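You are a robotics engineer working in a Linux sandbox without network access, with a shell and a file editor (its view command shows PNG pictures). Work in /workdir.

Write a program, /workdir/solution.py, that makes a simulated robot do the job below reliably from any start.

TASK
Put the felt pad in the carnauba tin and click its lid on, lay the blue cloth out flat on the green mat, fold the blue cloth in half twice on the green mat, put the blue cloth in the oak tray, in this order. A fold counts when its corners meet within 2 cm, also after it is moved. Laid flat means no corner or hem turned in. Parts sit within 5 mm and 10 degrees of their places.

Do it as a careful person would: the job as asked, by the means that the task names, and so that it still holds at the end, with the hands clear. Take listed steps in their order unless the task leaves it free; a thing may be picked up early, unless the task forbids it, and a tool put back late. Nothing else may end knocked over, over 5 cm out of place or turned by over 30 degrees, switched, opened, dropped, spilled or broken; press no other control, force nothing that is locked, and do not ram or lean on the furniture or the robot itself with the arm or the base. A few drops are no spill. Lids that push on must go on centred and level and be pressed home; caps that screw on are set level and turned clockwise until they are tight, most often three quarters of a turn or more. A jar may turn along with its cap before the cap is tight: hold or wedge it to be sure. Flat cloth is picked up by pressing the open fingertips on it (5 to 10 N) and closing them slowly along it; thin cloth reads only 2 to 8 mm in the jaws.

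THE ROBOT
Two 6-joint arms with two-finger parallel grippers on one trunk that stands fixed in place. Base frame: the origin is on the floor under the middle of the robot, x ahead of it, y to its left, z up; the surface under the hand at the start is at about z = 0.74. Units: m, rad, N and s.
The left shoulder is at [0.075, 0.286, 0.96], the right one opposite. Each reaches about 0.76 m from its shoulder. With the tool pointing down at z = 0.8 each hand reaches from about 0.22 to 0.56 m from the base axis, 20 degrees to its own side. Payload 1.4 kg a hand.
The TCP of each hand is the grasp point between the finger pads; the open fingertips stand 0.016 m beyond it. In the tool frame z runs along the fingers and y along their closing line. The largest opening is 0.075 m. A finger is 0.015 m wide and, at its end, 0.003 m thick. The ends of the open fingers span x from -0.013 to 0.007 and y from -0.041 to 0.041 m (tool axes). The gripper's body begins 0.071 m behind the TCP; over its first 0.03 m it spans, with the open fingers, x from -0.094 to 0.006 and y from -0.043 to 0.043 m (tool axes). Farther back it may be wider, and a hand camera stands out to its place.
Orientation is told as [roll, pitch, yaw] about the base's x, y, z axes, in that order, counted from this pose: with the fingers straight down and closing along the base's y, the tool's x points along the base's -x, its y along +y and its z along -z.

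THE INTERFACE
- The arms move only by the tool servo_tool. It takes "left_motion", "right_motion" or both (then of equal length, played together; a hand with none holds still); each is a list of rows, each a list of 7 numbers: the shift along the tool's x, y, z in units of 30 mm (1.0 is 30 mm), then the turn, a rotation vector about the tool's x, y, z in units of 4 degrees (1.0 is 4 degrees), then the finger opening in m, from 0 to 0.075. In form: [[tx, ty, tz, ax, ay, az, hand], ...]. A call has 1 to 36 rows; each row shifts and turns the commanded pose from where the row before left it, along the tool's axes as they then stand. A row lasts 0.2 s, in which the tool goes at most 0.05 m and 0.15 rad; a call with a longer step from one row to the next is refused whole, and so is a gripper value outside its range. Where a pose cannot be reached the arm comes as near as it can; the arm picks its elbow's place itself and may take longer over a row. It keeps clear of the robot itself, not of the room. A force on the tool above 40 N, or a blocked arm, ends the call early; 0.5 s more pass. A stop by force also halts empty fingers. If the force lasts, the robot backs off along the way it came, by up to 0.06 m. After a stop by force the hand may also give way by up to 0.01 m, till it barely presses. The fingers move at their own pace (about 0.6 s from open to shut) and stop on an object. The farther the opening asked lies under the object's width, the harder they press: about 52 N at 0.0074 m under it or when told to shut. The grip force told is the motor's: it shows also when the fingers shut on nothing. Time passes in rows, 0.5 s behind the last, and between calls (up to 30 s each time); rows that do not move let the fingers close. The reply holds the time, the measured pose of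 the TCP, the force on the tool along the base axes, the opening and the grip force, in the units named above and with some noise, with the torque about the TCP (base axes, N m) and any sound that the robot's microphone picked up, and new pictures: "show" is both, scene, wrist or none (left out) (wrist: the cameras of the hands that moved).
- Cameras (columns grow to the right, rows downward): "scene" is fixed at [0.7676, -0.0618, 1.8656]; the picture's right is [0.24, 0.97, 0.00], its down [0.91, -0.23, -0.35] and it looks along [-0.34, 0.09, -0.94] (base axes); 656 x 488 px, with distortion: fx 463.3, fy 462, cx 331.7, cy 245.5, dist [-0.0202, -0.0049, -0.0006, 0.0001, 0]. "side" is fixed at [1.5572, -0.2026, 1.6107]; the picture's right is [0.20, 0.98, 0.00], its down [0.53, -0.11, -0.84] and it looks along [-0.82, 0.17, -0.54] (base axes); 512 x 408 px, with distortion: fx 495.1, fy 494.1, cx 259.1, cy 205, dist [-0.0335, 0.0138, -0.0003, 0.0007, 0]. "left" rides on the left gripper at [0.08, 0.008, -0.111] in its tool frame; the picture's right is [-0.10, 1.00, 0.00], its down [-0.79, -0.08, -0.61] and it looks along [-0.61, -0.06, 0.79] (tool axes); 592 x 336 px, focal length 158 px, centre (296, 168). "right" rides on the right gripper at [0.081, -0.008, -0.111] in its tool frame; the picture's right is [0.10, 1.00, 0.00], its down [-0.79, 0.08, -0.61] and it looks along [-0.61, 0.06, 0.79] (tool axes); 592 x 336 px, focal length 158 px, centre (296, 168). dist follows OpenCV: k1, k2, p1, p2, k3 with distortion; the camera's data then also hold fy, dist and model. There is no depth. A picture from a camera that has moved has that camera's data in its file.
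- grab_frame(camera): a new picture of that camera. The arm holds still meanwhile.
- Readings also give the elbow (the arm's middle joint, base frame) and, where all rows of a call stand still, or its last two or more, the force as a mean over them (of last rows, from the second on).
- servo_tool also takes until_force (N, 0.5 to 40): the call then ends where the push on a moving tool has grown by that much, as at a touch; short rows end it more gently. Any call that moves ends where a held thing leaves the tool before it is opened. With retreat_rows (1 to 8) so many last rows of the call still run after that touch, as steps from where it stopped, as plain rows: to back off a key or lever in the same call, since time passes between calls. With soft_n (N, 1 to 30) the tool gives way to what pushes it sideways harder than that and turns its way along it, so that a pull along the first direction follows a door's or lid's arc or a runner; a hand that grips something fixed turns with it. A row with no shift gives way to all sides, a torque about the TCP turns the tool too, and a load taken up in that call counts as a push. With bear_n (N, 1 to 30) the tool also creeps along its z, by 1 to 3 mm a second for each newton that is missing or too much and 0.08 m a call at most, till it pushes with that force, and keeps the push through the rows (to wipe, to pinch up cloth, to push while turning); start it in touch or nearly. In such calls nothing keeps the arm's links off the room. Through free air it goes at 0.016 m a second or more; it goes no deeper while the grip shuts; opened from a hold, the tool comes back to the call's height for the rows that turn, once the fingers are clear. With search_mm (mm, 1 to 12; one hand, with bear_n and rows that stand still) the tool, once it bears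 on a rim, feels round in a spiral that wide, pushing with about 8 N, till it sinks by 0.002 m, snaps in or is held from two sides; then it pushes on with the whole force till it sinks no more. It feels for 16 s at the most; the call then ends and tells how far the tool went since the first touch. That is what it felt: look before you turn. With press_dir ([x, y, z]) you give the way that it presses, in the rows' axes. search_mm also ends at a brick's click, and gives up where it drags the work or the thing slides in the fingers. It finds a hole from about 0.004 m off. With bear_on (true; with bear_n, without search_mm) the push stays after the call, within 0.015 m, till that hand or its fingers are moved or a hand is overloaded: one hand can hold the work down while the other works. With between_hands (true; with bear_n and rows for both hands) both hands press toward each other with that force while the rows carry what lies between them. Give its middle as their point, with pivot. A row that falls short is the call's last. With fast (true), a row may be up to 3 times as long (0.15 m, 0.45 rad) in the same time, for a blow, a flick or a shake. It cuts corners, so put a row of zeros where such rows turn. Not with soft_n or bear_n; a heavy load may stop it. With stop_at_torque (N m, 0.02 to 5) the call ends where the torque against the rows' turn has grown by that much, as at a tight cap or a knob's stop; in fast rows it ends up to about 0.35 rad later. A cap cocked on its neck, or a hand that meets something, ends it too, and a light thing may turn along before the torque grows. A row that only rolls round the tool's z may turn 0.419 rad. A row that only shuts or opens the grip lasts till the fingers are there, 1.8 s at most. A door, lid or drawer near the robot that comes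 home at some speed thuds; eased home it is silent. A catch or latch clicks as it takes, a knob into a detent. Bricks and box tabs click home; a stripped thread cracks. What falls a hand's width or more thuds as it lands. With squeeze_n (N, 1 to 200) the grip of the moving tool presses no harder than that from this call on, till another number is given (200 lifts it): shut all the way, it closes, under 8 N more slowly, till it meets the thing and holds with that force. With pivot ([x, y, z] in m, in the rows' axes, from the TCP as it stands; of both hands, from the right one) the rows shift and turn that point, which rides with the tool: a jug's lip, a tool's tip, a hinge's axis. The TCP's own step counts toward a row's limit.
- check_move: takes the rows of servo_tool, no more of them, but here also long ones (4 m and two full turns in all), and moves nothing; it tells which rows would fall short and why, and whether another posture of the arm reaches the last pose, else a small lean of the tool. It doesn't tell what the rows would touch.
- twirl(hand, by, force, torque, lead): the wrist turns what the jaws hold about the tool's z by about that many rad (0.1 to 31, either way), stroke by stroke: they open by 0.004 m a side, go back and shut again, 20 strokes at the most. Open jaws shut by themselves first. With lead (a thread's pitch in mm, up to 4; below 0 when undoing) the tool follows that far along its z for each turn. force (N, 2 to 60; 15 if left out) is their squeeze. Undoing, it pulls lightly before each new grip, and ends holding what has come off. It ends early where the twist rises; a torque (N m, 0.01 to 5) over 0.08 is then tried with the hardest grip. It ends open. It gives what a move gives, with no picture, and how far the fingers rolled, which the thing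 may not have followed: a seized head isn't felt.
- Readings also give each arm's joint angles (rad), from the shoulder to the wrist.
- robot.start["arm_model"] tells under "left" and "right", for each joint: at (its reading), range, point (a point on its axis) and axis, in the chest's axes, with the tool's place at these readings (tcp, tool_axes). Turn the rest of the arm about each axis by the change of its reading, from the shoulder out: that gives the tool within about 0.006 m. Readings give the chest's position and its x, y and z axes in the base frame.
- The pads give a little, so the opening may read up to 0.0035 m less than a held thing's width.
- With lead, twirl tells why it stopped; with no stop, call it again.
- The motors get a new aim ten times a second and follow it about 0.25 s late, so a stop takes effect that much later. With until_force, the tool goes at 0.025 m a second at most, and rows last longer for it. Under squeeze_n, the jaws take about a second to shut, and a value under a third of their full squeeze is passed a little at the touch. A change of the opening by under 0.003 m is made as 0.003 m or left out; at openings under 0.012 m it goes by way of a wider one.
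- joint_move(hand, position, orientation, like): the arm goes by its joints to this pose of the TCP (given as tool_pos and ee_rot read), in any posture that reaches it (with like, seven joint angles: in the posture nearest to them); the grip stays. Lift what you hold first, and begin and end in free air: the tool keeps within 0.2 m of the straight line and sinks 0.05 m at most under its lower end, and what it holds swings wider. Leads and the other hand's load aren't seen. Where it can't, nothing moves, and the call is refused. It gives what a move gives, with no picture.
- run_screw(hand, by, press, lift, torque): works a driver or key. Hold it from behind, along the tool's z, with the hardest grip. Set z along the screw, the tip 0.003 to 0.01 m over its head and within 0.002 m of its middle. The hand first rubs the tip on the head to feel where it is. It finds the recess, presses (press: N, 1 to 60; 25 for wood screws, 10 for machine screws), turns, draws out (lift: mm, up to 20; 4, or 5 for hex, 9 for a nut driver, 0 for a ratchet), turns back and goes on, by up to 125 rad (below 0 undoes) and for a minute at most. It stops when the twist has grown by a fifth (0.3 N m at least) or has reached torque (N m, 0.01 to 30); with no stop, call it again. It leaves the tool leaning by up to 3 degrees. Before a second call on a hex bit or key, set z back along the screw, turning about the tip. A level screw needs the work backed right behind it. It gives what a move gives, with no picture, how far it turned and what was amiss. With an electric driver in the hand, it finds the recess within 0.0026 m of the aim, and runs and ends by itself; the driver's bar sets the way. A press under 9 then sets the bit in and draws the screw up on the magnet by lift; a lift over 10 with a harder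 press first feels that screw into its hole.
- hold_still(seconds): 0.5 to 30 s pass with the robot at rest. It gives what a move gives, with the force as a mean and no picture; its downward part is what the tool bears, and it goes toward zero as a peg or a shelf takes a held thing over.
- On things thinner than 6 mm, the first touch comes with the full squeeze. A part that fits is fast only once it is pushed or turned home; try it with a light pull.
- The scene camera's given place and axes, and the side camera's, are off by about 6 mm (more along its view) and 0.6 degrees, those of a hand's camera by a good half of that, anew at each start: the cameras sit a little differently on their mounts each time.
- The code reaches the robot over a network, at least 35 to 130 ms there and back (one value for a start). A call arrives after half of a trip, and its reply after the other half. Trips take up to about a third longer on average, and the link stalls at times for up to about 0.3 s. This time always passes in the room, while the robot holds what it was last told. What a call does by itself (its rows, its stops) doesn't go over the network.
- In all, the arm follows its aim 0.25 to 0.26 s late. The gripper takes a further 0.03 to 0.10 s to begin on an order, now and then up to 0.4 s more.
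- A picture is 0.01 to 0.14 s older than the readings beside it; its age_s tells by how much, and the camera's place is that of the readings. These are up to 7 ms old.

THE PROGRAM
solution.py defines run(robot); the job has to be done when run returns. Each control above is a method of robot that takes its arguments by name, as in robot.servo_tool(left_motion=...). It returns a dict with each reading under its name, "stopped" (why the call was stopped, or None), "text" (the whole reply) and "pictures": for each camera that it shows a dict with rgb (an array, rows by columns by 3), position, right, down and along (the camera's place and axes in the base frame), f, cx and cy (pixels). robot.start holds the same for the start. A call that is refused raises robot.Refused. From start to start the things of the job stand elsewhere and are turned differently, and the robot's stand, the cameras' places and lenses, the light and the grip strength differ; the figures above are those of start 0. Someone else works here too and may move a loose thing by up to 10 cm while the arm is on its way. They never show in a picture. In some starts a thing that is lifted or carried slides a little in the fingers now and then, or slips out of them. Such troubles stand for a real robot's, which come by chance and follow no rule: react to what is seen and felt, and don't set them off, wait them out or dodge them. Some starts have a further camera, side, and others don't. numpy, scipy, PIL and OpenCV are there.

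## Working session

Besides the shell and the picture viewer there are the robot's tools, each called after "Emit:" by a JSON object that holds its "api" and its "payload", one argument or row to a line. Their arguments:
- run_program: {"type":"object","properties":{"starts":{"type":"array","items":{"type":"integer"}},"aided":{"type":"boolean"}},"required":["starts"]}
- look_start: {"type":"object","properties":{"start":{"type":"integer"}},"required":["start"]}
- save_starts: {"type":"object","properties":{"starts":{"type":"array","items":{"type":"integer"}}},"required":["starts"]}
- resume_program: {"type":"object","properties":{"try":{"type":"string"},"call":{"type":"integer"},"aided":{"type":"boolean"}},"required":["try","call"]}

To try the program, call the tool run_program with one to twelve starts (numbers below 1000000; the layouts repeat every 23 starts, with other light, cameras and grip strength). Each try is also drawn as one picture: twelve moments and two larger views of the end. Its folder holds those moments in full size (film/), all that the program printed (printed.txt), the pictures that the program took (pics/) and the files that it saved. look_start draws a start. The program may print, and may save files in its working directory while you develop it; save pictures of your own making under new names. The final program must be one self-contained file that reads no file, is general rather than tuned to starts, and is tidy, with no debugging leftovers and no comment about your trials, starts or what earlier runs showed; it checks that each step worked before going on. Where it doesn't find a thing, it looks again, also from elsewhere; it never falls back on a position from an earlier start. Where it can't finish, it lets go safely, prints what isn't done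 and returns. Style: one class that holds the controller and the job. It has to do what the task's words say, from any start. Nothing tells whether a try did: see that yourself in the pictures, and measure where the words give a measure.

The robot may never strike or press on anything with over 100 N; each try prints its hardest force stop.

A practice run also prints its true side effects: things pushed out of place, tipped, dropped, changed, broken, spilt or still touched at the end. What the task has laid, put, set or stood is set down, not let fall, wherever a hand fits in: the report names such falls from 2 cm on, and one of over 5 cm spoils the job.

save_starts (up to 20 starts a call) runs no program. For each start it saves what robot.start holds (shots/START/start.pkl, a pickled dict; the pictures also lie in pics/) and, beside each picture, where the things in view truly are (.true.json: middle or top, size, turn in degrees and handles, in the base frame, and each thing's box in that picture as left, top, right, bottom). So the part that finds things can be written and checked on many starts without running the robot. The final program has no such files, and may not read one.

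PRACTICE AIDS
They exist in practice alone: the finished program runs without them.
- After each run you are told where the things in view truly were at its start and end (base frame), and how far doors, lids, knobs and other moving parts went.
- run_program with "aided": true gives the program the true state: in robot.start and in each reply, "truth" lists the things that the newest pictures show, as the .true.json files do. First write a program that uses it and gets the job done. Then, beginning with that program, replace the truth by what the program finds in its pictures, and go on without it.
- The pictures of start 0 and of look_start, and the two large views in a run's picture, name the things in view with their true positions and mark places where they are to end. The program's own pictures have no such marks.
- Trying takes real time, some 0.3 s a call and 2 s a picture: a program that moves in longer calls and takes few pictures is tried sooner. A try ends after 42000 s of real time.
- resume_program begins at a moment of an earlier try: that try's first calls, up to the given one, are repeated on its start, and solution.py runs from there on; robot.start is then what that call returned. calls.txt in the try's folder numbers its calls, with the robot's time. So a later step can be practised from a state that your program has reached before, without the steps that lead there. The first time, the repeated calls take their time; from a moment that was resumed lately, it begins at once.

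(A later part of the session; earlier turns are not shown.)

```bash
cd /workdir && wc -l src/*.py && cat src/70_cloth.py
```

```text
   72 src/10_head.py
  228 src/20_geom.py
  152 src/30_vision.py
  101 src/40_tray_vision.py
  148 src/42_cloth_vision.py
  246 src/50_ctrl.py
  246 src/60_tray.py
  542 src/70_cloth.py
    3 src/90_tail.py
 1738 total
    # ------------------------------------------------------------ handling cloth

    def see_cloth(self):
        for _ in range(3):
            self.park()
            self.scene = self.look("scene")
            outline = cloth_outline(self.scene, self.mat)
            if outline is not None:
                return outline
        raise RuntimeError("the blue cloth was not found")

    def sweep(self, *stations, **options):
        """Takes hands through stations, each of which gives every hand's pose."""
        return self.move({hand: [station[hand] for station in stations] for hand in stations[0]}, **options)

    def grip_at(self, hand, tip, inset=INSET, lean=0.1):
        """The pose on the bench that closes as nearly across a tip of the cloth as the arm allows, or None."""
        point = tip.place + inset * tip.inward
        if by_wall(self.tray, point):
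            return None
        point = at_height(point, level_at(self.tray, point))
        out = outward(hand, point)
        twist = wrapped(bearing(tip.inward) - out, np.pi) if tip.yaw is None else wrapped(tip.yaw - out)
        for share in np.linspace(1, 0, 21):
            pose = self.reaching(hand, point, lean, out + share * twist)
            if pose is not None:
                return pose
        return None

    def arms_clear(self, *stations):
        """Whether the arms keep clear of each other in these stations, with a finger's width to spare."""
        motions = {}
        with suppress(RuntimeError, self.robot.Refused):
            for hand, side in SIDE.items():
                poses = [self.as_read(hand, self.nearest_to(hand, shifted(each[hand], [0, -0.01 * side, 0])))
                         for each in stations]
                motions[hand + "_motion"] = [row_between(*step, OPEN) for step in zip([self.aim[hand]] + poses, poses)]
            return "other arm" not in self.robot.check_move(**motions)["text"]
        return False

    def hover(self, grips, opening):
        """Brings the hands, from outside, to just above their grips; tells whether they got there."""
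        middle = np.mean([pose[:3, 3] for pose in grips.values()], axis=0)
        apart = {hand: shifted(pose, 0.05 * UP + (0.12 - min(length(pose[:3, 3] - middle), 0.12))
                               * unit(pose[:3, 3] - middle)) for hand, pose in grips.items()}
        there = all(length(self.tip(hand) - pose[:3, 3]) < 0.04 for hand, pose in grips.items())
        if not (there or self.travel(apart, opening=opening, height=TABLE + 0.08)):
            return False
        self.sweep(raised(grips, 0.019), opening=opening)
        self.settle(raised(grips, 0.016), within=0.002, tries=2)
        self.grips.update(grips)
        return True

    def rake(self, grips, force, opening, drift=(0, 0)):
        """Presses the open fingers on the cloth and closes them slowly along it; gives where the hands end.

        They move on with the drift (a unit vector) so that the leading finger stays in its place.
        """
        closing = self.opening[next(iter(grips))] - opening
        ends = {hand: shifted(pose, at_height(drift, 0) * closing / 2) for hand, pose in grips.items()}
        self.sweep(grips, pressed(grips, force), rows=2)
        self.sweep(pressed(ends, force), opening=opening, rows=int(closing / 0.0059), squeeze_n=200)
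        return ends

    def tighten(self, hands, force):
        """Shuts the fingers step by step, only until they hold so hard: a crushed tuck does not fall open again."""
        for opening in (0.008, 0.0048, 0.0016):
            loose = [hand for hand in hands if self.squeeze(hand) < force and self.opening[hand] > opening + 0.003]
            if loose:
                self.sweep(dict.fromkeys(loose), opening=opening)

    def nip(self, grips, force, drift):
        """Rakes up a tuck of cloth and lifts it."""
        grips = self.rake(grips, force, 0.008, drift)
        self.tighten(grips, 7)
        self.sweep(raised(grips, 0.002))
        self.tighten(grips, 3)
        self.sweep(raised(grips, 0.02), rows=2)

    def pinch(self, tips, inset=INSET, opening=PINCH, lean=0.1, drift=(0, 0)):
        """Pinches the cloth up at each hand's tip, deeper and wider where that fails; tells whether all hold."""
        for more in (0.0, 0.005, 0.012):
            grips = {hand: self.grip_at(hand, tip, inset + more, lean) for hand, tip in tips.items()
                     if not (more and self.holding(hand))}
            if not grips or any(pose is None for pose in grips.values()):
                break
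            if not self.hover(grips, min(opening + 2 * more, WIDE_PINCH)):
                break
            self.nip(grips, max(6.5, 140 * opening) + 200 * more, drift)
        return self.holding(*tips)

    def holding(self, *hands):
        return all(0.0008 < self.width(hand) < 0.025 and self.squeeze(hand) > 0.6 for hand in hands)

    def let_go(self, *hands, opening=PINCH):
        self.sweep(dict.fromkeys(hands), opening=opening)
        self.withdraw(*hands)

    def set_down(self, *hands, opening=PINCH):
        """Lets go of the cloth; where a carry ended early, only after lowering it onto the bench."""
        for hand in hands:
            x, y, height = self.tip(hand) - TABLE * UP
            if height > 0.03 and self.holding(hand):
                place = [np.clip(x, self.mat[0] - 0.05, 0.58), max(y, self.mat[1] - 0.05)]
                self.carry([{hand: placed(self.pose(hand), at_height(place, TABLE + up))} for up in (height, 0.015)])
        self.let_go(*hands, opening=opening)

    def withdraw(self, *hands):
        self.sweep({hand: shifted(self.aimed(hand), 0.02 * UP - 0.03 * self.aimed(hand)[:3, 2]) for hand in hands},
                   speed=0.12)

    def carry(self, stations, speed=0.2):
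        """Takes hands smoothly through stations, as nearly as they reach; tells whether all still hold."""
        steps = []
        for first, second in zip([{hand: self.aimed(hand) for hand in stations[0]}] + stations, stations):
            count = max(rows_between(first[hand], second[hand], 0.95 * speed) for hand in first)
            steps += [{hand: self.nearest_to(hand, blend(first[hand], second[hand], (row + 1) / count))
                       for hand in first} for row in range(count)]
        return self.sweep(*steps, speed=speed, calm=True) and self.holding(*stations[0])

    def lined_up(self, middle, angle, gap, height, tilt=0.0):
        """A station for both hands on such a line, set against it as at the pinch, then tilted about it."""
        station, change = {}, angle - line_between(self.grips)[1]
        for hand, side in SIDE.items():
            yaw = yaw_of(self.grips[hand])
            pose = tilted(turned(self.grips[hand], np.clip(yaw + change, -2.2, 2.2) - yaw), angle - np.pi / 2, tilt)
            station[hand] = placed(pose, at_height(middle + side * gap / 2 * heading(angle), TABLE + height))
        return station

    def hoisting(self, middle, gap, height):
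        """Stations that lift what both hands hold until it hangs, and bring them abreast."""
        first_middle, first_angle, _ = line_between(self.grips)
        return [self.lined_up(first_middle + moved * (middle - first_middle),
                              first_angle + swung * wrapped(np.pi / 2 - first_angle), gap, height)
                for moved, swung in ((0.4, 0.3), (0.7, 0.7), (1.0, 1.0))]

    def stretch(self):
        """Draws the hands apart until the cloth between them is taut; tells how far apart that is."""
        for _ in range(10):
            self.sweep({hand: shifted(self.aimed(hand), [0, 0.015 * side, 0]) for hand, side in SIDE.items()}, rows=2)
            gap = self.tip("left")[1] - self.tip("right")[1]
            if self.aimed("left")[1, 3] - self.aimed("right")[1, 3] - gap > 0.014 or not self.holding(*SIDE):
                break
        return gap

    def hang_out(self, outline, spent):
        """Lifts the cloth by its outermost tip in reach and draws it out, so that its farthest corner trails."""
        x, y, middle = self.spot[0] - 0.02, max(self.mat[1] - 0.09, -0.15), outline.mean(axis=0)
        tips = sorted(tips_of(outline), key=lambda tip: 0.1 * near_any(tip, spent) - length(tip.place - middle))
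        anywhere = [Tip(place + part * (middle - place), np.pi, unit(middle - place))
                    for part in (0, 0.4, 0.8) for place in outline[::20]]
        for hand, tip in [*product(SIDE, tips), *product(SIDE, anywhere)]:
            if self.grip_at(hand, tip) is not None:
                if self.pinch({hand: tip}):
                    way = [(np.clip(y, tip.place[1] - 0.2, tip.place[1] + 0.1), 0.47), (y, 0.47), (y + 0.08, 0.4),
                           (y + 0.4, 0.06), (y + 0.48, 0.01)]
                    self.carry([{hand: leaning([x, across, TABLE + height], -0.6 * SIDE[hand], 0.1)}
                                for across, height in way])
                return self.set_down(hand)
        raise RuntimeError("the cloth lies out of reach")

    def laying(self, way, start, end):
        """Places and heights through which to lay hanging cloth down this way, along x from start to end."""
        span = np.clip(start, max(0.26, self.mat[0] - MAT / 2 - 0.02), 0.73) - end[0]
        return [(end + [np.clip(span, -to_go, to_go), 0], height) for to_go, height in way]

    def lay_out(self, tips, way):
        """Lifts the cloth by two tips, stretches it and lays it down along the way, clear of the tray."""
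        if self.pinch(tips):
            gap = max(line_between(self.grips)[2] - 0.035, 0.16)
            if self.carry(self.hoisting(way[0][0], gap, way[0][1] + 0.015)):
                gap = self.stretch() - 0.008
            spare = [0, max(0, gap - 0.3) / 2]
            self.carry([self.lined_up(place + spare, np.pi / 2, gap, height) for place, height in way], 0.16)
        self.set_down(*SIDE)

    def lay_way(self, tips, inward):
        """The way to lay the cloth by these tips, toward the robot or away from it; None if the arms cannot."""
        self.grips = {hand: self.grip_at(hand, tip) for hand, tip in tips.items()}
        if any(pose is None for pose in self.grips.values()):
            return None
        end = self.spot[0] - 0.155 if inward else max(0.66, self.spot[0] + 0.147)
        way = self.laying(LAYING, 1.0 * inward, np.array([end, self.spot[1]]))
        gap = max(line_between(self.grips)[2] - 0.035, 0.16)
        stations = [raised(self.grips, 0.08), self.grips, *self.hoisting(way[0][0], gap, way[0][1])]
        return way if self.arms_clear(*stations, self.lined_up(way[-1][0], np.pi / 2, gap, 0.02)) else None

    def plan_lay(self, outline, spent, turn_over):
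        """The best tips that both hands can lay the cloth out by and the way to lay it, or None."""
        for tips, beyond in pairs_of(outline, spent):
            abreast = bearing(tips["left"].place - tips["right"].place) - np.pi / 2
            for tips in tips, {hand: tip._replace(yaw=abreast) for hand, tip in tips.items()}:
                way = self.lay_way(tips, beyond != turn_over)
                if way is not None:
                    return tips, way
        return None

    def fingertip_at(self, hand, place):
        return self.nearest_to(hand, leaning(at_height(place, TABLE + 0.001), outward(hand, place), 0.2))

    def pull_hem(self, corners, hem, shifts):
        """Presses on both ends of a hem, draws them apart and slides them on by the shifts."""
        ends = [tip.place + 0.036 * tip.inward for tip in (corner_tip(corners, index) for index in hem)]
        apart = at_height(unit(ends[0] - ends[1]), 0)
        stations = [{hand: self.fingertip_at(hand, place) for hand, place in zip(SIDE, ends + part * shifts)}
                    for part in np.linspace(0, 1, 6)]
        above = raised(stations[0], 0.025)
        if self.arms_clear(raised(above, 0.08), stations[0], stations[-1]) and self.travel(above, opening=0.0):
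            self.settle(above, within=0.004, tries=1)
            self.sweep(stations[0], pressed(stations[0], 5), rows=2)
            goals = shifts + [self.tip(hand)[:2] for hand in SIDE]
            self.sweep(*({hand: pushing(hand, shifted(pose, 0.01 * SIDE[hand] * apart), 4 * SIDE[hand] * apart - 5 * UP)
                          for hand, pose in station.items()} for station in stations), speed=0.08)
            for _ in range(2):
                lags = np.clip(goals - [self.tip(hand)[:2] for hand in SIDE], -0.02, 0.02)
                self.sweep({hand: shifted(self.aimed(hand), [lag, lags[:, 1].mean(), 0])
                            for hand, lag in zip(SIDE, lags[:, 0])}, speed=0.08)
            self.sweep(raised({hand: self.pose(hand) for hand in SIDE}, 0.04))

    def flip_corner(self, corners, index, short):
        """Slips a finger under a corner that is turned over and lifts it out, while the other hand holds the hem."""
        def shovel(inset, height):
            point = at_height(tip.place + inset * tip.inward, TABLE + height)
            pose = leaning(point + at_height(-0.015 * tip.inward, 0.014), yaw, 0.1)
            pose = self.nearest_to(hand, tilted(pose, bearing(-tip.inward), 0.7))
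            return placed(pose, point + (PINCH / 2 + 0.003) * np.sign(pose[2, 1]) * pose[:3, 1])

        hand, tip = "right" if index < 2 else "left", corner_tip(corners, index)
        other, out = OTHER[hand], outward(hand, tip.place)
        yaw = out + wrapped(bearing(tip.inward) + np.pi / 2 - out, np.pi)
        pin = corner_tip(corners, 3 - index)
        start = {hand: shovel(2 * short + 0.02, 0.006), other: self.fingertip_at(other, pin.place + 0.06 * pin.inward)}
        if self.arms_clear(raised(start, 0.1), start) and self.travel(raised(start, 0.025), opening=PINCH):
            self.sweep({hand: shifted(start[hand], 0.002 * UP), other: pushing(other, start[other], -8 * UP)}, rows=3)
            self.settle({hand: start[hand]}, tries=2)
            self.go(hand, shovel(2 * short + 0.012, 0.004), shovel(short, 0.004), shovel(0.5 * short, 0.008),
                    shovel(0.3 * short, 0.004), pushing(hand, shovel(0.3 * short, 0.002), -5 * UP), speed=0.05)
            self.sweep(raised({each: self.pose(each) for each in SIDE}, 0.04))

    def dress(self, outline):
        """Turns the corners of the spread cloth out and draws its hems straight and into place; gives its outline."""
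        pulled, flipped_at = np.zeros(2), np.full(4, np.inf)
        while is_open(outline):
            corners, short = four_corners(outline)[0], shortfalls(outline)
            misses = (rectangle(np.r_[self.spot, 0], CLOTH) - corners)[HEMS]
            shifts = np.clip(misses, [[[0, -0.04]], [[-0.1, -0.04]]], [[[0.1, 0.04]], [[0, 0.04]]])
            slack = np.minimum(CLOTH - side_lengths(corners)[1::2], 0.02)
< truncated lines 259-298 >
...tip("left")[:2]], 0
            else:
                self.lay_out(*plan)
                spent, doubt = [self.tip(hand)[:2] for hand in SIDE], doubt * (doubt < 3)
        raise RuntimeError("the cloth would not lie flat")

    def pinch_middles(self, corners):
        """Pinches up the middles of the left and right hems; tells whether the fingers drew both halves in alike."""
        grips = {hand: self.grip_at(hand, tip, 0.018) for hand, tip in halving_line(self.scene, corners).items()}
        if any(pose is None for pose in grips.values()) or not self.hover(grips, MIDDLE_PINCH):
            return False
        tips = {hand: halving_line(self.look(hand), corners)[hand] for hand in SIDE}
        if not self.pinch(tips, 0.018, MIDDLE_PINCH):
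            return False
        misses = [(between_corners(self.look(hand), corners, hand) - self.tip(hand)[:2]) @ heading(tip.yaw + np.pi / 2)
                  for hand, tip in tips.items()]
        return np.abs(misses).max() < 0.0065

    def halve(self, corners):
        """Lifts the cloth by its middle line, so that the halves hang together, and lays them down."""
        if self.pinch_middles(corners):
            middle, _, gap = line_between(self.grips)
            way = self.laying(HALVING, 1.0, np.array([max(0.37, self.mat[0] - 0.17), middle[1]]))
            if self.carry(self.hoisting(way[0][0], gap + 0.004, way[0][1] + 0.025)):
                self.carry([self.lined_up(place, np.pi / 2, gap + 0.004, height, 0.7) for place, height in way], 0.12)
        self.set_down(*SIDE, opening=0.024)

    def swivel(self, corners, goal):
        """Presses on two opposite corners of the halved cloth and turns it till its fold is on the right."""
        middle = corners.mean(axis=0)
        angle = np.pi / 2 - bearing(corners[1:3].mean(axis=0) - middle)
        tips = {"left": corner_tip(corners, 2), "right": corner_tip(corners, 0)}
        stations, bearing_down = [], []
        for part in np.linspace(0, 1, 21):
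            frame = np.r_[middle + part * (goal - middle), part * angle]
            points = {hand: from_frame(frame, tip.place + 0.045 * tip.inward - middle) for hand, tip in tips.items()}
            stations.append({hand: self.nearest_to(hand, leaning(at_height(point, TABLE + 0.003),
                                                                 frame[2] - 0.8 - 0.5 * SIDE[hand], 0.0))
                             for hand, point in points.items()})
            bearing_down.append({hand: pushing(hand, pose, at_height(unit(points[hand] - frame[:2]), -6))
                                 for hand, pose in stations[-1].items()})
        self.travel(raised(stations[0], 0.025), opening=0.0)
        self.sweep(stations[0], bearing_down[0], rows=2)
        self.sweep(*bearing_down, speed=0.1)
        self.sweep(stations[-1], raised(stations[-1], 0.04))
        self.park("left")

    def astride(self, hand, corner, ahead, inset, height, tilt=0.0, lean=0.45):
        """A pose that faces the other hand, so far ahead and inward from a corner (a frame) of the cloth."""
        return self.nearest_to(hand, facing(hand, corner, [ahead, inset, height], lean, tilt))

    def see_corner(self, hand, tip, yaw):
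        return np.r_[outer_corners(self.look(hand), tip, TABLE + 0.004, 0.15).mean(axis=0), yaw]

    def scoop(self, hand, tip, yaw):
        """Slips one finger under the hem that the other hand holds up, slides it to the corner and shuts the fingers.

        Unlike a pinch this leaves no crease. Gives how far ahead and inward of the corner the fingertips hold.
        """
        def shovel(ahead, inset, height=0.008, opening=OPEN):
            pose = facing(hand, corner, [ahead, inset, height], 0.3, 0.72)
            return shifted(pose, opening / 2 * SIDE[hand] * pose[:3, 1])

        corner, other = np.r_[tip.place, yaw], OTHER[hand]
        for more in (0.0, 0.006, 0.012):
            self.go(hand, self.astride(hand, corner, 0.01, 0.0, 0.04), opening=OPEN)
            corner = self.see_corner(hand, tip, yaw)
            entry = min(0.06, abs(into_frame(corner, self.tip(other))[1]) / 2) + more
            aloof, before, under = shovel(-0.012, -0.01, 0.025), shovel(-0.01, entry), shovel(0.028 + more, entry)
            clear = self.arms_clear(*({hand: pose, other: self.aimed(other)} for pose in (aloof, before, under)))
            if not clear or length(corner[:2] - tip.place) > 0.045:
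                break
            self.go(hand, aloof, shifted(before, 0.003 * UP))
            self.settle({hand: before}, within=0.002, tries=2)
            self.go(hand, under, shovel(0.02, 0.018), speed=0.06)
            self.go(hand, shovel(0.02, 0.018, opening=0.008), opening=0.008, rows=8, squeeze_n=200)
            self.tighten([hand], 200)
            if self.holding(hand) and (self.width(hand) > TWO_LAYERS or self.squeeze(hand) > 20):
                return into_frame(corner, self.tip(hand)) * [1, -SIDE[hand]]
            self.go(hand, shovel(0.015, 0.018), shovel(-0.02, 0.018, 0.015), opening=OPEN, rows=4)
            self.go(other, shifted(self.aimed(other), 0.008 * UP))
        raise RuntimeError("the finger would not go under the hem")

    def take_end(self, corners, yaw):
        """Gets both near corners of the cloth by their faces, each hand lifting the hem for the other.

        The grippers' bodies overlap while one tilts behind the other: they lean apart before they swing past.
        """
        tips = {"left": corner_tip(corners, 3), "right": corner_tip(corners, 0)}
        left, right = (partial(self.astride, hand, np.r_[tip.place, yaw]) for hand, tip in tips.items())
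        if not self.hover({"left": left(0.01, 0.0, 0.025), "right": right(0.01, 0.015, 0.025)}, OPEN):
            raise RuntimeError("the end of the cloth is out of reach")
        place = from_frame(self.see_corner("right", tips["right"], yaw), [END_PINCH / 2 - 0.005, 0])
        if not self.pinch({"right": Tip(place, np.pi, heading(yaw + np.pi / 2), yaw + np.pi / 2)},
                          0.018, END_PINCH, APART, heading(yaw)):
            raise RuntimeError("the end of the cloth would not stay in the fingers")
        self.go("right", right(END_PINCH, 0.034, 0.052, -0.4), speed=0.1)
        holds = [self.scoop("left", tips["left"], yaw)]
        self.sweep(*({"left": left(0.025, 0.016, 0.024, tilt, APART), "right": right(*place, APART)}
                     for tilt, *place in ((0.72, 0.04, 0.014, 0.022, -0.4), (0.3, 0.035, 0.016, 0.012, 0))), speed=0.1)
        self.go("right", right(0.01, 0.016, 0.015, 0, APART), opening=OPEN, rows=3)
        self.sweep({"left": left(0.04, 0.035, 0.045, -0.35), "right": right(0.01, -0.01, 0.04)}, speed=0.12)
        holds.append(self.scoop("right", tips["right"], yaw))
        self.sweep({"left": left(0.045, 0.016, 0.04, -0.35, APART), "right": right(0.04, 0.016, 0.04, 0.72, APART)},
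                   speed=0.1)
        return holds

    def fold_over(self, corners):
        """Lays the near end of the cloth on the far end."""
        def station(back, height, lean=0.45):
            return {hand: self.astride(hand, end, -back - ahead, inset, height, lean=lean)
                    for hand, end, (ahead, inset) in zip(SIDE, ends, holds + UNFURLING)}

        yaw = bearing(corners[1] + corners[2] - corners[0] - corners[3])
        tips, holds = (corner_tip(corners, 2), corner_tip(corners, 1)), self.take_end(corners, yaw)
        ends = [np.r_[tip.place, yaw] for tip in tips]
        if not self.carry([station(0.24, 0.06, APART), station(0.18, 0.075, APART), station(0.12, 0.07)], 0.1):
            raise RuntimeError("the end of the cloth would not stay in the fingers")
        ends = [self.see_corner(hand, tip, yaw) for hand, tip in zip(SIDE, tips)]
        self.carry([station(0.018, 0.037), station(0.005, 0.02)], 0.1)
        self.settle(station(0.005, 0.02), within=0.002, tries=2)
        self.sweep(station(-0.012, 0.022), opening=0.04, rows=3)
        self.sweep(station(-0.036, 0.014), station(-0.04, 0.06), speed=0.08)

    def steer(self, places, angle):
        """Presses the open fingers on the folded cloth and slides it through places.

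        Turns it on the first leg, by as much of the angle as the arm allows, and tells by how much.
        """
        places = np.concatenate([np.linspace(first, second, 16) for first, second in zip(places, places[1:])])
        for angle, twist in product((angle, angle / 2, 0), (0, -0.3, 0.3, -0.6, 0.6)):
            yaw = (outward("right", places[0]) + outward("right", places[-1]) - angle) / 2 + twist
            poses = [self.reaching("right", at_height(place, TABLE + 0.006), yaw=yaw + angle * min(step / 15, 1))
                     for step, place in enumerate(places)]
            if all(pose is not None for pose in poses):
                break
        else:
            raise RuntimeError("the folded cloth lies out of reach")
        if self.travel({"right": shifted(poses[0], 0.03 * UP)}, opening=OPEN):
            self.go("right", poses[0], pushing("right", poses[0], -6 * UP), rows=2)
            self.go("right", *(pushing("right", pose, -6 * UP) for pose in poses), speed=0.1, rest=1)
            self.go("right", shifted(self.pose("right"), 0.04 * UP))
        return angle

    def see_square(self, opening):
        """Finds the folded cloth, whose open corner lies at about this bearing from its middle."""
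        outline = self.see_cloth()
        if misshape(outline, (CLOTH / 2, CLOTH / 2)) > 0.03:
            raise RuntimeError("the cloth is not folded square")
        corners = four_corners(outline)[0]
        corners = np.roll(corners, -np.argmax(corners @ heading(opening)), axis=0)
        level = level_at(self.tray, corners.mean(axis=0))
        ends = outer_corners(self.scene, corner_tip(corners, 0), level + 0.004)
        tip = Tip(ends.mean(axis=0), np.pi / 2, unit(corners[2] - ends.mean(axis=0)))
        neat, top = top_corner(self.scene, corners, level + 0.008)
        self.square = Square(corners, tip, max(length(ends[0] - ends[1]), *length(ends - top)), neat)

    def check_square(self):
        oversize = side_lengths(self.square.corners)[[3, 0]].max() - CLOTH / 2
        if self.square.apart > 0.02 or self.square.neat < 0.7 or oversize > 0.0105:
            raise RuntimeError("the corners of the cloth do not meet")

    def line_up(self):
        """Slides and turns the folded cloth, a little at a time, until it points at the tray's corner."""
        way = self.tray[2] + self.entry
        start = self.tray[:2] + RUN_UP * heading(way)
        for _ in range(5):
            middle, opening = self.square.corners.mean(axis=0), bearing(-self.square.tip.inward)
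            angle = wrapped(way - bearing(corner_tip(self.square.corners, 2).inward))
            if abs(angle) < 0.12 and length(middle - start) < 0.024:
                break
            goal = start if abs(angle) < 1.15 else (middle + start) / 2
            angle = self.steer([middle, [goal[0], max(middle[1], goal[1])], goal], np.clip(angle, -1.15, 1.15))
            self.see_square(opening + 0.6 * angle)

    # ------------------------------------------------------------ the job

    def fold_twice(self, corners):
        self.halve(corners)
        outline = self.see_cloth()
        if misshape(outline, (CLOTH / 2, CLOTH)) > 0.013:
            raise RuntimeError("the first fold is crooked")
        self.swivel(four_corners(outline)[0], np.clip([0.465, 0], self.mat[:2] - [0.035, 0.1], self.mat[:2] + [0.04, 0.1]))
        outline = self.see_cloth()
        if misshape(outline, (CLOTH, CLOTH / 2)) > 0.013:
            raise RuntimeError("the halved cloth would not turn")
        self.fold_over(four_corners(outline)[0])
        self.see_square(np.pi / 4)
        self.check_square()

    def stow_cloth(self):
        """Draws the folded cloth by its closed corner over a corner of the tray and down into the well."""
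        self.see_tray(self.tray[:2])
        back = heading(self.tray[2] + self.entry)
        for _ in range(3):
            if beyond_tray(self.tray, self.square.corners).min() > 0:
                self.line_up()
            tip = corner_tip(self.square.corners, 2)
            out = outward("right", (tip.place + self.tray[:2]) / 2)
            tip = tip._replace(yaw=out + wrapped(bearing(tip.inward) - out, np.pi))
            if not self.pinch({"right": tip}, 0.016, PINCH, 0.0):
                raise RuntimeError("the corner of the folded cloth could not be taken")
            grip = self.grips["right"]
            to_go = (grip[:2, 3] - self.tray[:2]) @ back
            way = [(to_go - 0.015, 0.05)] + [step for step in STOWING if step[0] < to_go]
            self.carry([{"right": placed(grip, at_height(self.tray[:2] + far * back, TABLE + height))}
                        for far, height in way], 0.08)
            self.let_go("right", opening=0.03)
            self.see_square(bearing(back))
            if abs(into_frame(self.tray, self.square.corners)).max() < TRAY_OUTER + 0.01:
                return self.check_square()
        raise RuntimeError("the cloth would not go into the tray")

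    def put_cloth_away(self):
        """Lays the cloth flat, folds it and stows it, from the beginning again where a step goes wrong."""
        self.see_tray(self.tray[:2])
        self.slide_tray(self.plan_bench())
        for rounds_left in range(11, -1, -1):
            try:
                self.fold_twice(self.flatten())
                return self.stow_cloth()
            except (RuntimeError, self.robot.Refused):
                if not rounds_left:
                    raise
                self.free_hands()

    def free_hands(self):
        held = [hand for hand in SIDE if self.squeeze(hand) > 1.5]
        if held and self.mat is not None:
            self.set_down(*held, opening=OPEN)

    def survey(self):
        self.calibrate()
        self.spot = np.clip([0.44, 0], self.mat[:2] - 0.035, self.mat[:2] + 0.03)
        self.see_tray(self.mat[:2] - [0, 0.33])
        self.home = self.tray

    def tidy_up(self):
        """Lets go of what is still held, slides the tray back to where it stood and takes the hands away."""
        self.free_hands()
        if self.home is not None:
            self.see_tray(self.tray[:2])
            self.slide_tray(self.home)
        self.park()

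    def run(self):
        steps = [(self.survey, "finding the things"), (self.put_pad_in_tin, "pad into the tin"),
                 (self.put_lid_on, "lid on the tin"), (self.put_cloth_away, "cloth flat, folded twice and in the tray")]
        for todo in (steps, [(self.tidy_up, "tray back in its place, hands clear")]):
            try:
                while todo:
                    todo[0][0]()
                    todo.pop(0)
            except (RuntimeError, self.robot.Refused) as trouble:
                print(f"Stopped: {trouble}. Not done: {'; '.join(name for _, name in todo)}.")
```

```bash
cd /workdir && sed -n 255,302p src/70_cloth.py; cat src/10_head.py src/42_cloth_vision.py
```

```text
                pulled[hem] += 1
                self.pull_hem(corners, HEMS[hem], shifts[hem])
            else:
                break
            outline = self.see_cloth()
        return outline

    def flatten(self):
        """Lays the cloth out again and again, by the best corners that show, until it lies flat on the mat.

        What is turned in mostly opens as it trails. So the cloth is swivelled where that is at one of its sides,
        and turned over by the lay where a corner stays tucked under.
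        """
        spent, tries, doubt = [], 0, 0
        for attempt in range(40):
            outline = self.dress(self.see_cloth())
            corners, short, spread = four_corners(outline)[0], shortfalls(outline), spread_of(outline)
            if misshape(outline, (CLOTH, CLOTH)) <= 0.0075 and abs(into_frame(self.mat, corners)).max() < MAT / 2:
                return corners
            tries += 1
            worth_laying = tries <= 12 if spread > 0.6 else attempt and tries <= 4
            deep, wide = side_lengths(corners).reshape(2, 2).min(axis=0)
            if worth_laying and spread > 0.7 and deep - wide > 0.03:
                self.swivel(outline[length(outline[:, None] - corners).argmin(axis=0)], self.spot + [0.02, 0.03])
                spent = []
                continue
            doubt = (doubt + 1) * (spread > 0.7)
            if is_open(outline) and short.max() > 0.0105:
                spent, doubt = [corners[short.argmax()]], doubt + (short.max() > 0.015)
            plan = self.plan_lay(outline, spent, doubt >= 3) if worth_laying else None
            if plan is None:
                self.hang_out(outline, spent)
                spent, tries = [self.tip("left")[:2]], 0
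            else:
                self.lay_out(*plan)
                spent, doubt = [self.tip(hand)[:2] for hand in SIDE], doubt * (doubt < 3)
        raise RuntimeError("the cloth would not lie flat")

    def pinch_middles(self, corners):
        """Pinches up the middles of the left and right hems; tells whether the fingers drew both halves in alike."""
        grips = {hand: self.grip_at(hand, tip, 0.018) for hand, tip in halving_line(self.scene, corners).items()}
        if any(pose is None for pose in grips.values()) or not self.hover(grips, MIDDLE_PINCH):
            return False
        tips = {hand: halving_line(self.look(hand), corners)[hand] for hand in SIDE}
        if not self.pinch(tips, 0.018, MIDDLE_PINCH):
            return False
        misses = [(between_corners(self.look(hand), corners, hand) - self.tip(hand)[:2]) @ heading(tip.yaw + np.pi / 2)
                  for hand, tip in tips.items()]
"""Packs a waxing kit away: pad into the tin, lid on, cloth laid flat, folded twice, into the tray.

The mat's edges tie the scene camera and both arms into one frame, in which all places are told.
A pose is a 4 x 4 matrix with the tool's axes and the point between the fingertips.
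"""
import re
from collections import namedtuple
from contextlib import suppress
from functools import partial
from itertools import permutations, product

import cv2
import numpy as np
from scipy import ndimage
from scipy.interpolate import interp1d
from scipy.optimize import least_squares
from scipy.spatial.transform import Rotation

# The things of the job (m).
TABLE = 0.74
MAT = 0.44
CLOTH = 0.325
TRAY_FLOOR, LEDGE_TOP, TRAY_TOP = TABLE + 0.008, TABLE + 0.018, TABLE + 0.032
TRAY_INNER, TRAY_WALL, TRAY_OUTER, TRAY_LEDGE = 0.104, 0.109, 0.114, 0.198  # from the middle of its well
RUN_UP = 0.31  # from the folded cloth to the middle of the well
Round = namedtuple("Round", "name radius height look bite squeeze", defaults=[None, None])
PAD = Round("felt pad", 0.0195, 0.019, "felt", bite=0.0065, squeeze=15)
TIN = Round("tin", 0.025, 0.032, "wax")  # as it stands out of the ledge
LID = Round("lid", 0.028, 0.013, "metal", bite=0.009, squeeze=200)
RIM = LEDGE_TOP + TIN.height
WAX = LEDGE_TOP + 0.0095  # what the pad lies on in the tin
SEAT = LEDGE_TOP + 0.023  # the lower edge of the lid on the tin
WOOD, BLUE = -0.25, 0.28  # against the mat, wood is less blue than the first, the cloth more than the second

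# The robot.
SIDE = {"left": 1, "right": -1}
OTHER = {"left": "right", "right": "left"}
OPEN, WIDE_PINCH, MIDDLE_PINCH, END_PINCH, PINCH = 0.075, 0.072, 0.061, 0.05, 0.038
TWO_LAYERS = 0.0023  # the least that they read in a light grip
APART = 0.62  # the lean at which two hands that face each other keep their bodies clear
INSET = 0.02  # from a corner of the cloth to the pinch
FEELING = np.array([[0, 0], [-2, 2], [-2, -2], [3, 0], [0, 4], [0, -4]]) / 1000  # steps aside where a part jams
# Ways of laying hanging cloth down (distance still to go, height): shallow while its hem lands.
LAYING = (0.45, 0.32), (0.3, 0.268), (0.195, 0.19), (0.065, 0.045), (0.0, 0.007)
HALVING = (0.26, 0.152), (0.125, 0.103), (0.042, 0.04), (0.0, 0.012)
STOWING = (0.13, 0.047), (0.04, 0.041), (-0.04, 0.035), (-0.097, 0.021)  # from the middle of the well, height
UNFURLING = np.array([[0.01, -0.009], [0.005, 0.0]])  # how far a let-go end falls ahead and outward: left, right
HEMS = np.array([[2, 1], [3, 0]])  # the corners for the left and the right hand at the far and at the near hem
ROW_TIME, ROW_SHIFT, ROW_TURN, MOST_ROWS = 0.2, 0.03, np.radians(4), 36
UPPER_ARM, FOREARM, WRIST, ELBOW_SET = 0.264, 0.2522, 0.074, 0.2405
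TIP_BEYOND_TCP = 0.016
TIP_FROM_WRIST = np.array([0.0441, 0.0, 0.1664 + TIP_BEYOND_TCP])
HAND_CAMERA = np.array([0.081, 0.0, -0.128])
OPEN_TIPS = np.array([[0.0058, -0.0395, 0.0], [0.0058, 0.0395, 0.0]])  # as the hand's camera sees them
JOINTS_LOW = np.array([-1.4, -1.2, 0.75, -1.45, 0.2, -1.95])
JOINTS_HIGH = np.array([1.4, 1.9, 2.9, 1.47, 2.95, 1.95])
JOINTS_SPARE = np.array([0.1, 0.1, 0.15, 0.06, 0.1, 0.1])
JOINT_STIFFNESS = np.array([80.0, 80.0, 80.0, 10.0, 10.0, 10.0])  # N m / rad
TILTS = sorted(0.04 * np.arange(-16, 43), key=abs)
FINGERS_DOWN = np.diag([-1.0, 1.0, -1.0])
UP = np.array([0.0, 0.0, 1.0])

# How an arm differs from its readings: joint offsets (6), sag (4), shift and turn of its
# mount (6), shift and turn of its camera (6). What is usual, and the spread about that.
USUAL_ERRORS = np.r_[0, 0.004, 0.009, 0, 0, 0, 0.001, 0, 0.0073, 0.002, 0, 0, 0, 0, -0.018, 0, np.zeros(6)]
ERROR_SPREAD = np.r_[0.006, 0.008, 0.008, 0.06, 0.02, 0.04, 0.0003, 0.0005, 0.001, 0.0015,
                     0.025, 0.02, 0.005, 0.003, 0.004, 0.01, 0.0025, 0.0025, 0.004, 0.006, 0.006, 0.006]

Square = namedtuple("Square", "corners tip apart neat")  # folded cloth, open corner, spread there, evenness of its top
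Tip = namedtuple("Tip", "place angle inward yaw", defaults=[None])  # yaw: of the hand, if it matters


# ---------------------------------------------------------------- the cloth in pictures

def cloth_outline(view, mat):
    """Places 2 mm apart round the cloth, anticlockwise; None if it does not show."""
    places = grid(mat[:2] + [0.0, 0.05], 0.6, 0.002)
    blue = (from_above(view, "blue", places, TABLE + 0.003) > BLUE) & (into_frame(mat, places)[..., 0] > -MAT / 2 - 0.05)
    mask = largest_patch(morph(morph(blue, cv2.MORPH_OPEN, 1), cv2.MORPH_CLOSE, 5))
    if mask.sum() < 1000:
        return None
    line = ndimage.gaussian_filter1d(outlines(mask)[0], 1.5, axis=0, mode="wrap")
    line = places[0, 0] + 0.002 * line[:, ::-1]
    along = np.cumsum(length(line - np.roll(line, 1, axis=0)))
    steps = np.arange(0, along[-1], 0.002)
    return np.stack([np.interp(steps, along, part, period=along[-1]) for part in line.T], axis=-1)


def spread_of(outline):
    """The share of the cloth's area that its outline covers."""
    return cv2.contourArea(outline.astype(np.float32)) / CLOTH ** 2


def tips_of(outline):
    """Where the outline juts out: place, inner angle and the way inward."""
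    ahead = unit(np.roll(outline, -20, axis=0) - np.roll(outline, -4, axis=0))
    behind = unit(np.roll(outline, 20, axis=0) - np.roll(outline, 4, axis=0))
    angles = (bearing(behind) - bearing(ahead)) % (2 * np.pi)
    chords = length(np.roll(outline, -14, axis=0) - np.roll(outline, 14, axis=0))
    sharpest = (chords == ndimage.minimum_filter1d(chords, 21, mode="wrap")) & (angles < 2.6)
    return [Tip(outline[index], angles[index], heading(bearing(ahead[index]) + angles[index] / 2))
            for index in np.flatnonzero(sharpest)]


def near_any(tip, places):
    return any(length(tip.place - place) < 0.06 for place in places)


def pairs_of(outline, spent):
    """Pairs of tips for the two hands, first those that are most like neighbouring corners.

    Tips at places that are spent count less. Each pair tells whether the cloth lies beyond it.
    """
    pairs = []
    for left, right in permutations(tips_of(outline), 2):
        hem, bulge = left.place - right.place, aside(left.place, right.place, outline)
        if abs(bearing(hem) - np.pi / 2) < 1.3 and 0.18 < length(hem) < 1.12 * CLOTH:
            flaws = (abs(length(hem) - CLOTH) + min(bulge.max(), -bulge.min()) + 0.01 * (bulge.mean() < 0)
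                     + 0.04 * (abs(left.angle - np.pi / 2) + abs(right.angle - np.pi / 2))
                     + 0.02 * (near_any(left, spent) + near_any(right, spent)) ** 3)
            pairs.append((flaws, {"left": left, "right": right}, bulge.mean() > 0))
    limit = 0.3 if spread_of(outline) > 0.6 else 0.19
    return [(tips, beyond) for flaws, tips, beyond in sorted(pairs, key=lambda pair: pair[0]) if flaws < limit]


def four_corners(outline):
    """Corners of the four straight sides that fit the outline, and how far it strays from them."""
    box = cv2.boxPoints(cv2.minAreaRect(outline.astype(np.float32) * 1000)) / 1000
    corners = box[np.argsort(bearing(box - box.mean(axis=0)))].astype(float)
    corners = np.roll(corners, -np.argmax([unit(second - first)[0] for first, second in sides_of(corners)]), axis=0)
    for _ in range(3):
        gaps = abs(np.array([aside(first, second, outline) for first, second in sides_of(corners)]))
        lines = []
        for side in range(4):
            points = outline[gaps.argmin(axis=0) == side].astype(np.float32) * 1000
            if len(points) < 10:
                return corners, CLOTH
            dx, dy, x, y = cv2.fitLine(points, cv2.DIST_L1, 0, 0.01, 0.01).ravel()
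            lines.append([dy, -dx, (dx * y - dy * x) / 1000])
        crossings = np.cross(np.roll(lines, 1, axis=0), lines)
        if abs(crossings[:, 2]).min() < 0.5:
            return corners, CLOTH
        corners = (crossings[:, :2] / crossings[:, 2:]).astype(float)
    return corners, max(gaps.min(axis=0).max(), 0.7 * length(outline[:, None] - corners).min(axis=0).max())


def corner_tip(corners, index):
    ways = unit(corners[[index - 1, (index + 1) % 4]] - corners[index])
    return Tip(corners[index], np.pi / 2, unit(ways.sum(axis=0)))


def side_middle(view, first, second):
    """The middle of a side of the cloth: at the woven stripe next to halfway, where one shows."""
    middle, along = (first + second) / 2, unit(second - first)
    steps, depths = np.arange(-0.024, 0.0241, 0.001), np.linspace(0.008, 0.03, 12)
    places = middle + steps[:, None, None] * along + depths[:, None] * heading(bearing(along) + np.pi / 2)
    light = sample(view["rgb"][..., 0], project(view, at_height(places, TABLE + 0.004))).mean(axis=1)
    light = ndimage.gaussian_filter1d(light, 2)
    return middle + steps[light.argmax()] * along * (light.max() > 1.15 * np.median(light))


def halving_line(view, corners):
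    """A tip for each hand at the middles of the left and right sides, such that the hands face each other."""
    right, left = side_middle(view, *corners[:2]), side_middle(view, *corners[2:])
    across = unit(right - left)
    return {"left": Tip(left, np.pi, across, bearing(across)), "right": Tip(right, np.pi, -across, bearing(-across))}


def outer_corners(view, tip, height, fan=0.5):
    """The two of the cloth's own corners that lie farthest to either side of a tip of several layers."""
    places = grid(tip.place, 0.07, 0.001)
    mask = largest_patch(morph(from_above(view, "blue", places, height) > 0.7 * BLUE, cv2.MORPH_CLOSE, 3))
    if not mask.any():
        raise RuntimeError("the corner of the cloth was not found")
    ways = heading(bearing(-tip.inward) + np.array([-fan, fan]))
    return places[mask][(places[mask] @ ways.T).argmax(axis=0)]


def between_corners(view, corners, hand):
    """The place halfway between the two corners on a hand's side, as its camera shows them."""
    tips = [corner_tip(corners, index) for index in ((2, 3) if hand == "left" else (0, 1))]
    return np.mean([outer_corners(view, tip, TABLE + 0.003) for tip in tips], axis=(0, 1))


def top_corner(view, corners, height):
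    """How well the stripes on the folded cloth match a flat quarter of it, and where they put its own corner."""
    stripes = np.exp(-((abs(np.arange(-0.068, 0.069, 0.002)) - CLOTH / 12) / 0.003) ** 2).astype(np.float32)
    fits = []
    for angle in bearing(corners[0] - corners[2]) - np.pi / 4 + np.linspace(-0.2, 0.2, 17):
        frame = np.r_[corners.mean(axis=0), angle]
        places = at_height(from_frame(frame, grid([0, 0], 0.094, 0.002)), height)
        light = np.nan_to_num(sample(view["rgb"][..., 0], project(view, places)))
        scores = cv2.matchTemplate(cv2.morphologyEx(light, cv2.MORPH_TOPHAT, disc(3)),
                                   np.maximum.outer(stripes, stripes), cv2.TM_CCOEFF_NORMED)
        shift = 0.002 * np.array(np.unravel_index(scores.argmax(), scores.shape)) - 0.026
        fits.append((scores.max(), from_frame(frame, shift + CLOTH / 4)))
    return max(fits, key=lambda fit: fit[0])


def shortfalls(outline):
    """How far the outline stays short of each of its four corners."""
    return length(outline[:, None] - four_corners(outline)[0]).min(axis=0)


def shear_of(corners):
    """How far the near side of a parallelogram is offset along the far one."""
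    return (length(corners[3] - corners[1]) - length(corners[2] - corners[0])) / np.sqrt(2)


def is_open(outline):
    """Whether all four sides of the cloth show, whatever its corners do."""
    return spread_of(outline) > 0.78 and abs(side_lengths(four_corners(outline)[0]) - CLOTH).max() < 0.05


def misshape(outline, size):
    """How far an outline is from a rectangle of this size along x and y."""
    corners, stray = four_corners(outline)
    return max(stray, abs(side_lengths(corners) - np.tile(size, 2)).max() / 2)
```

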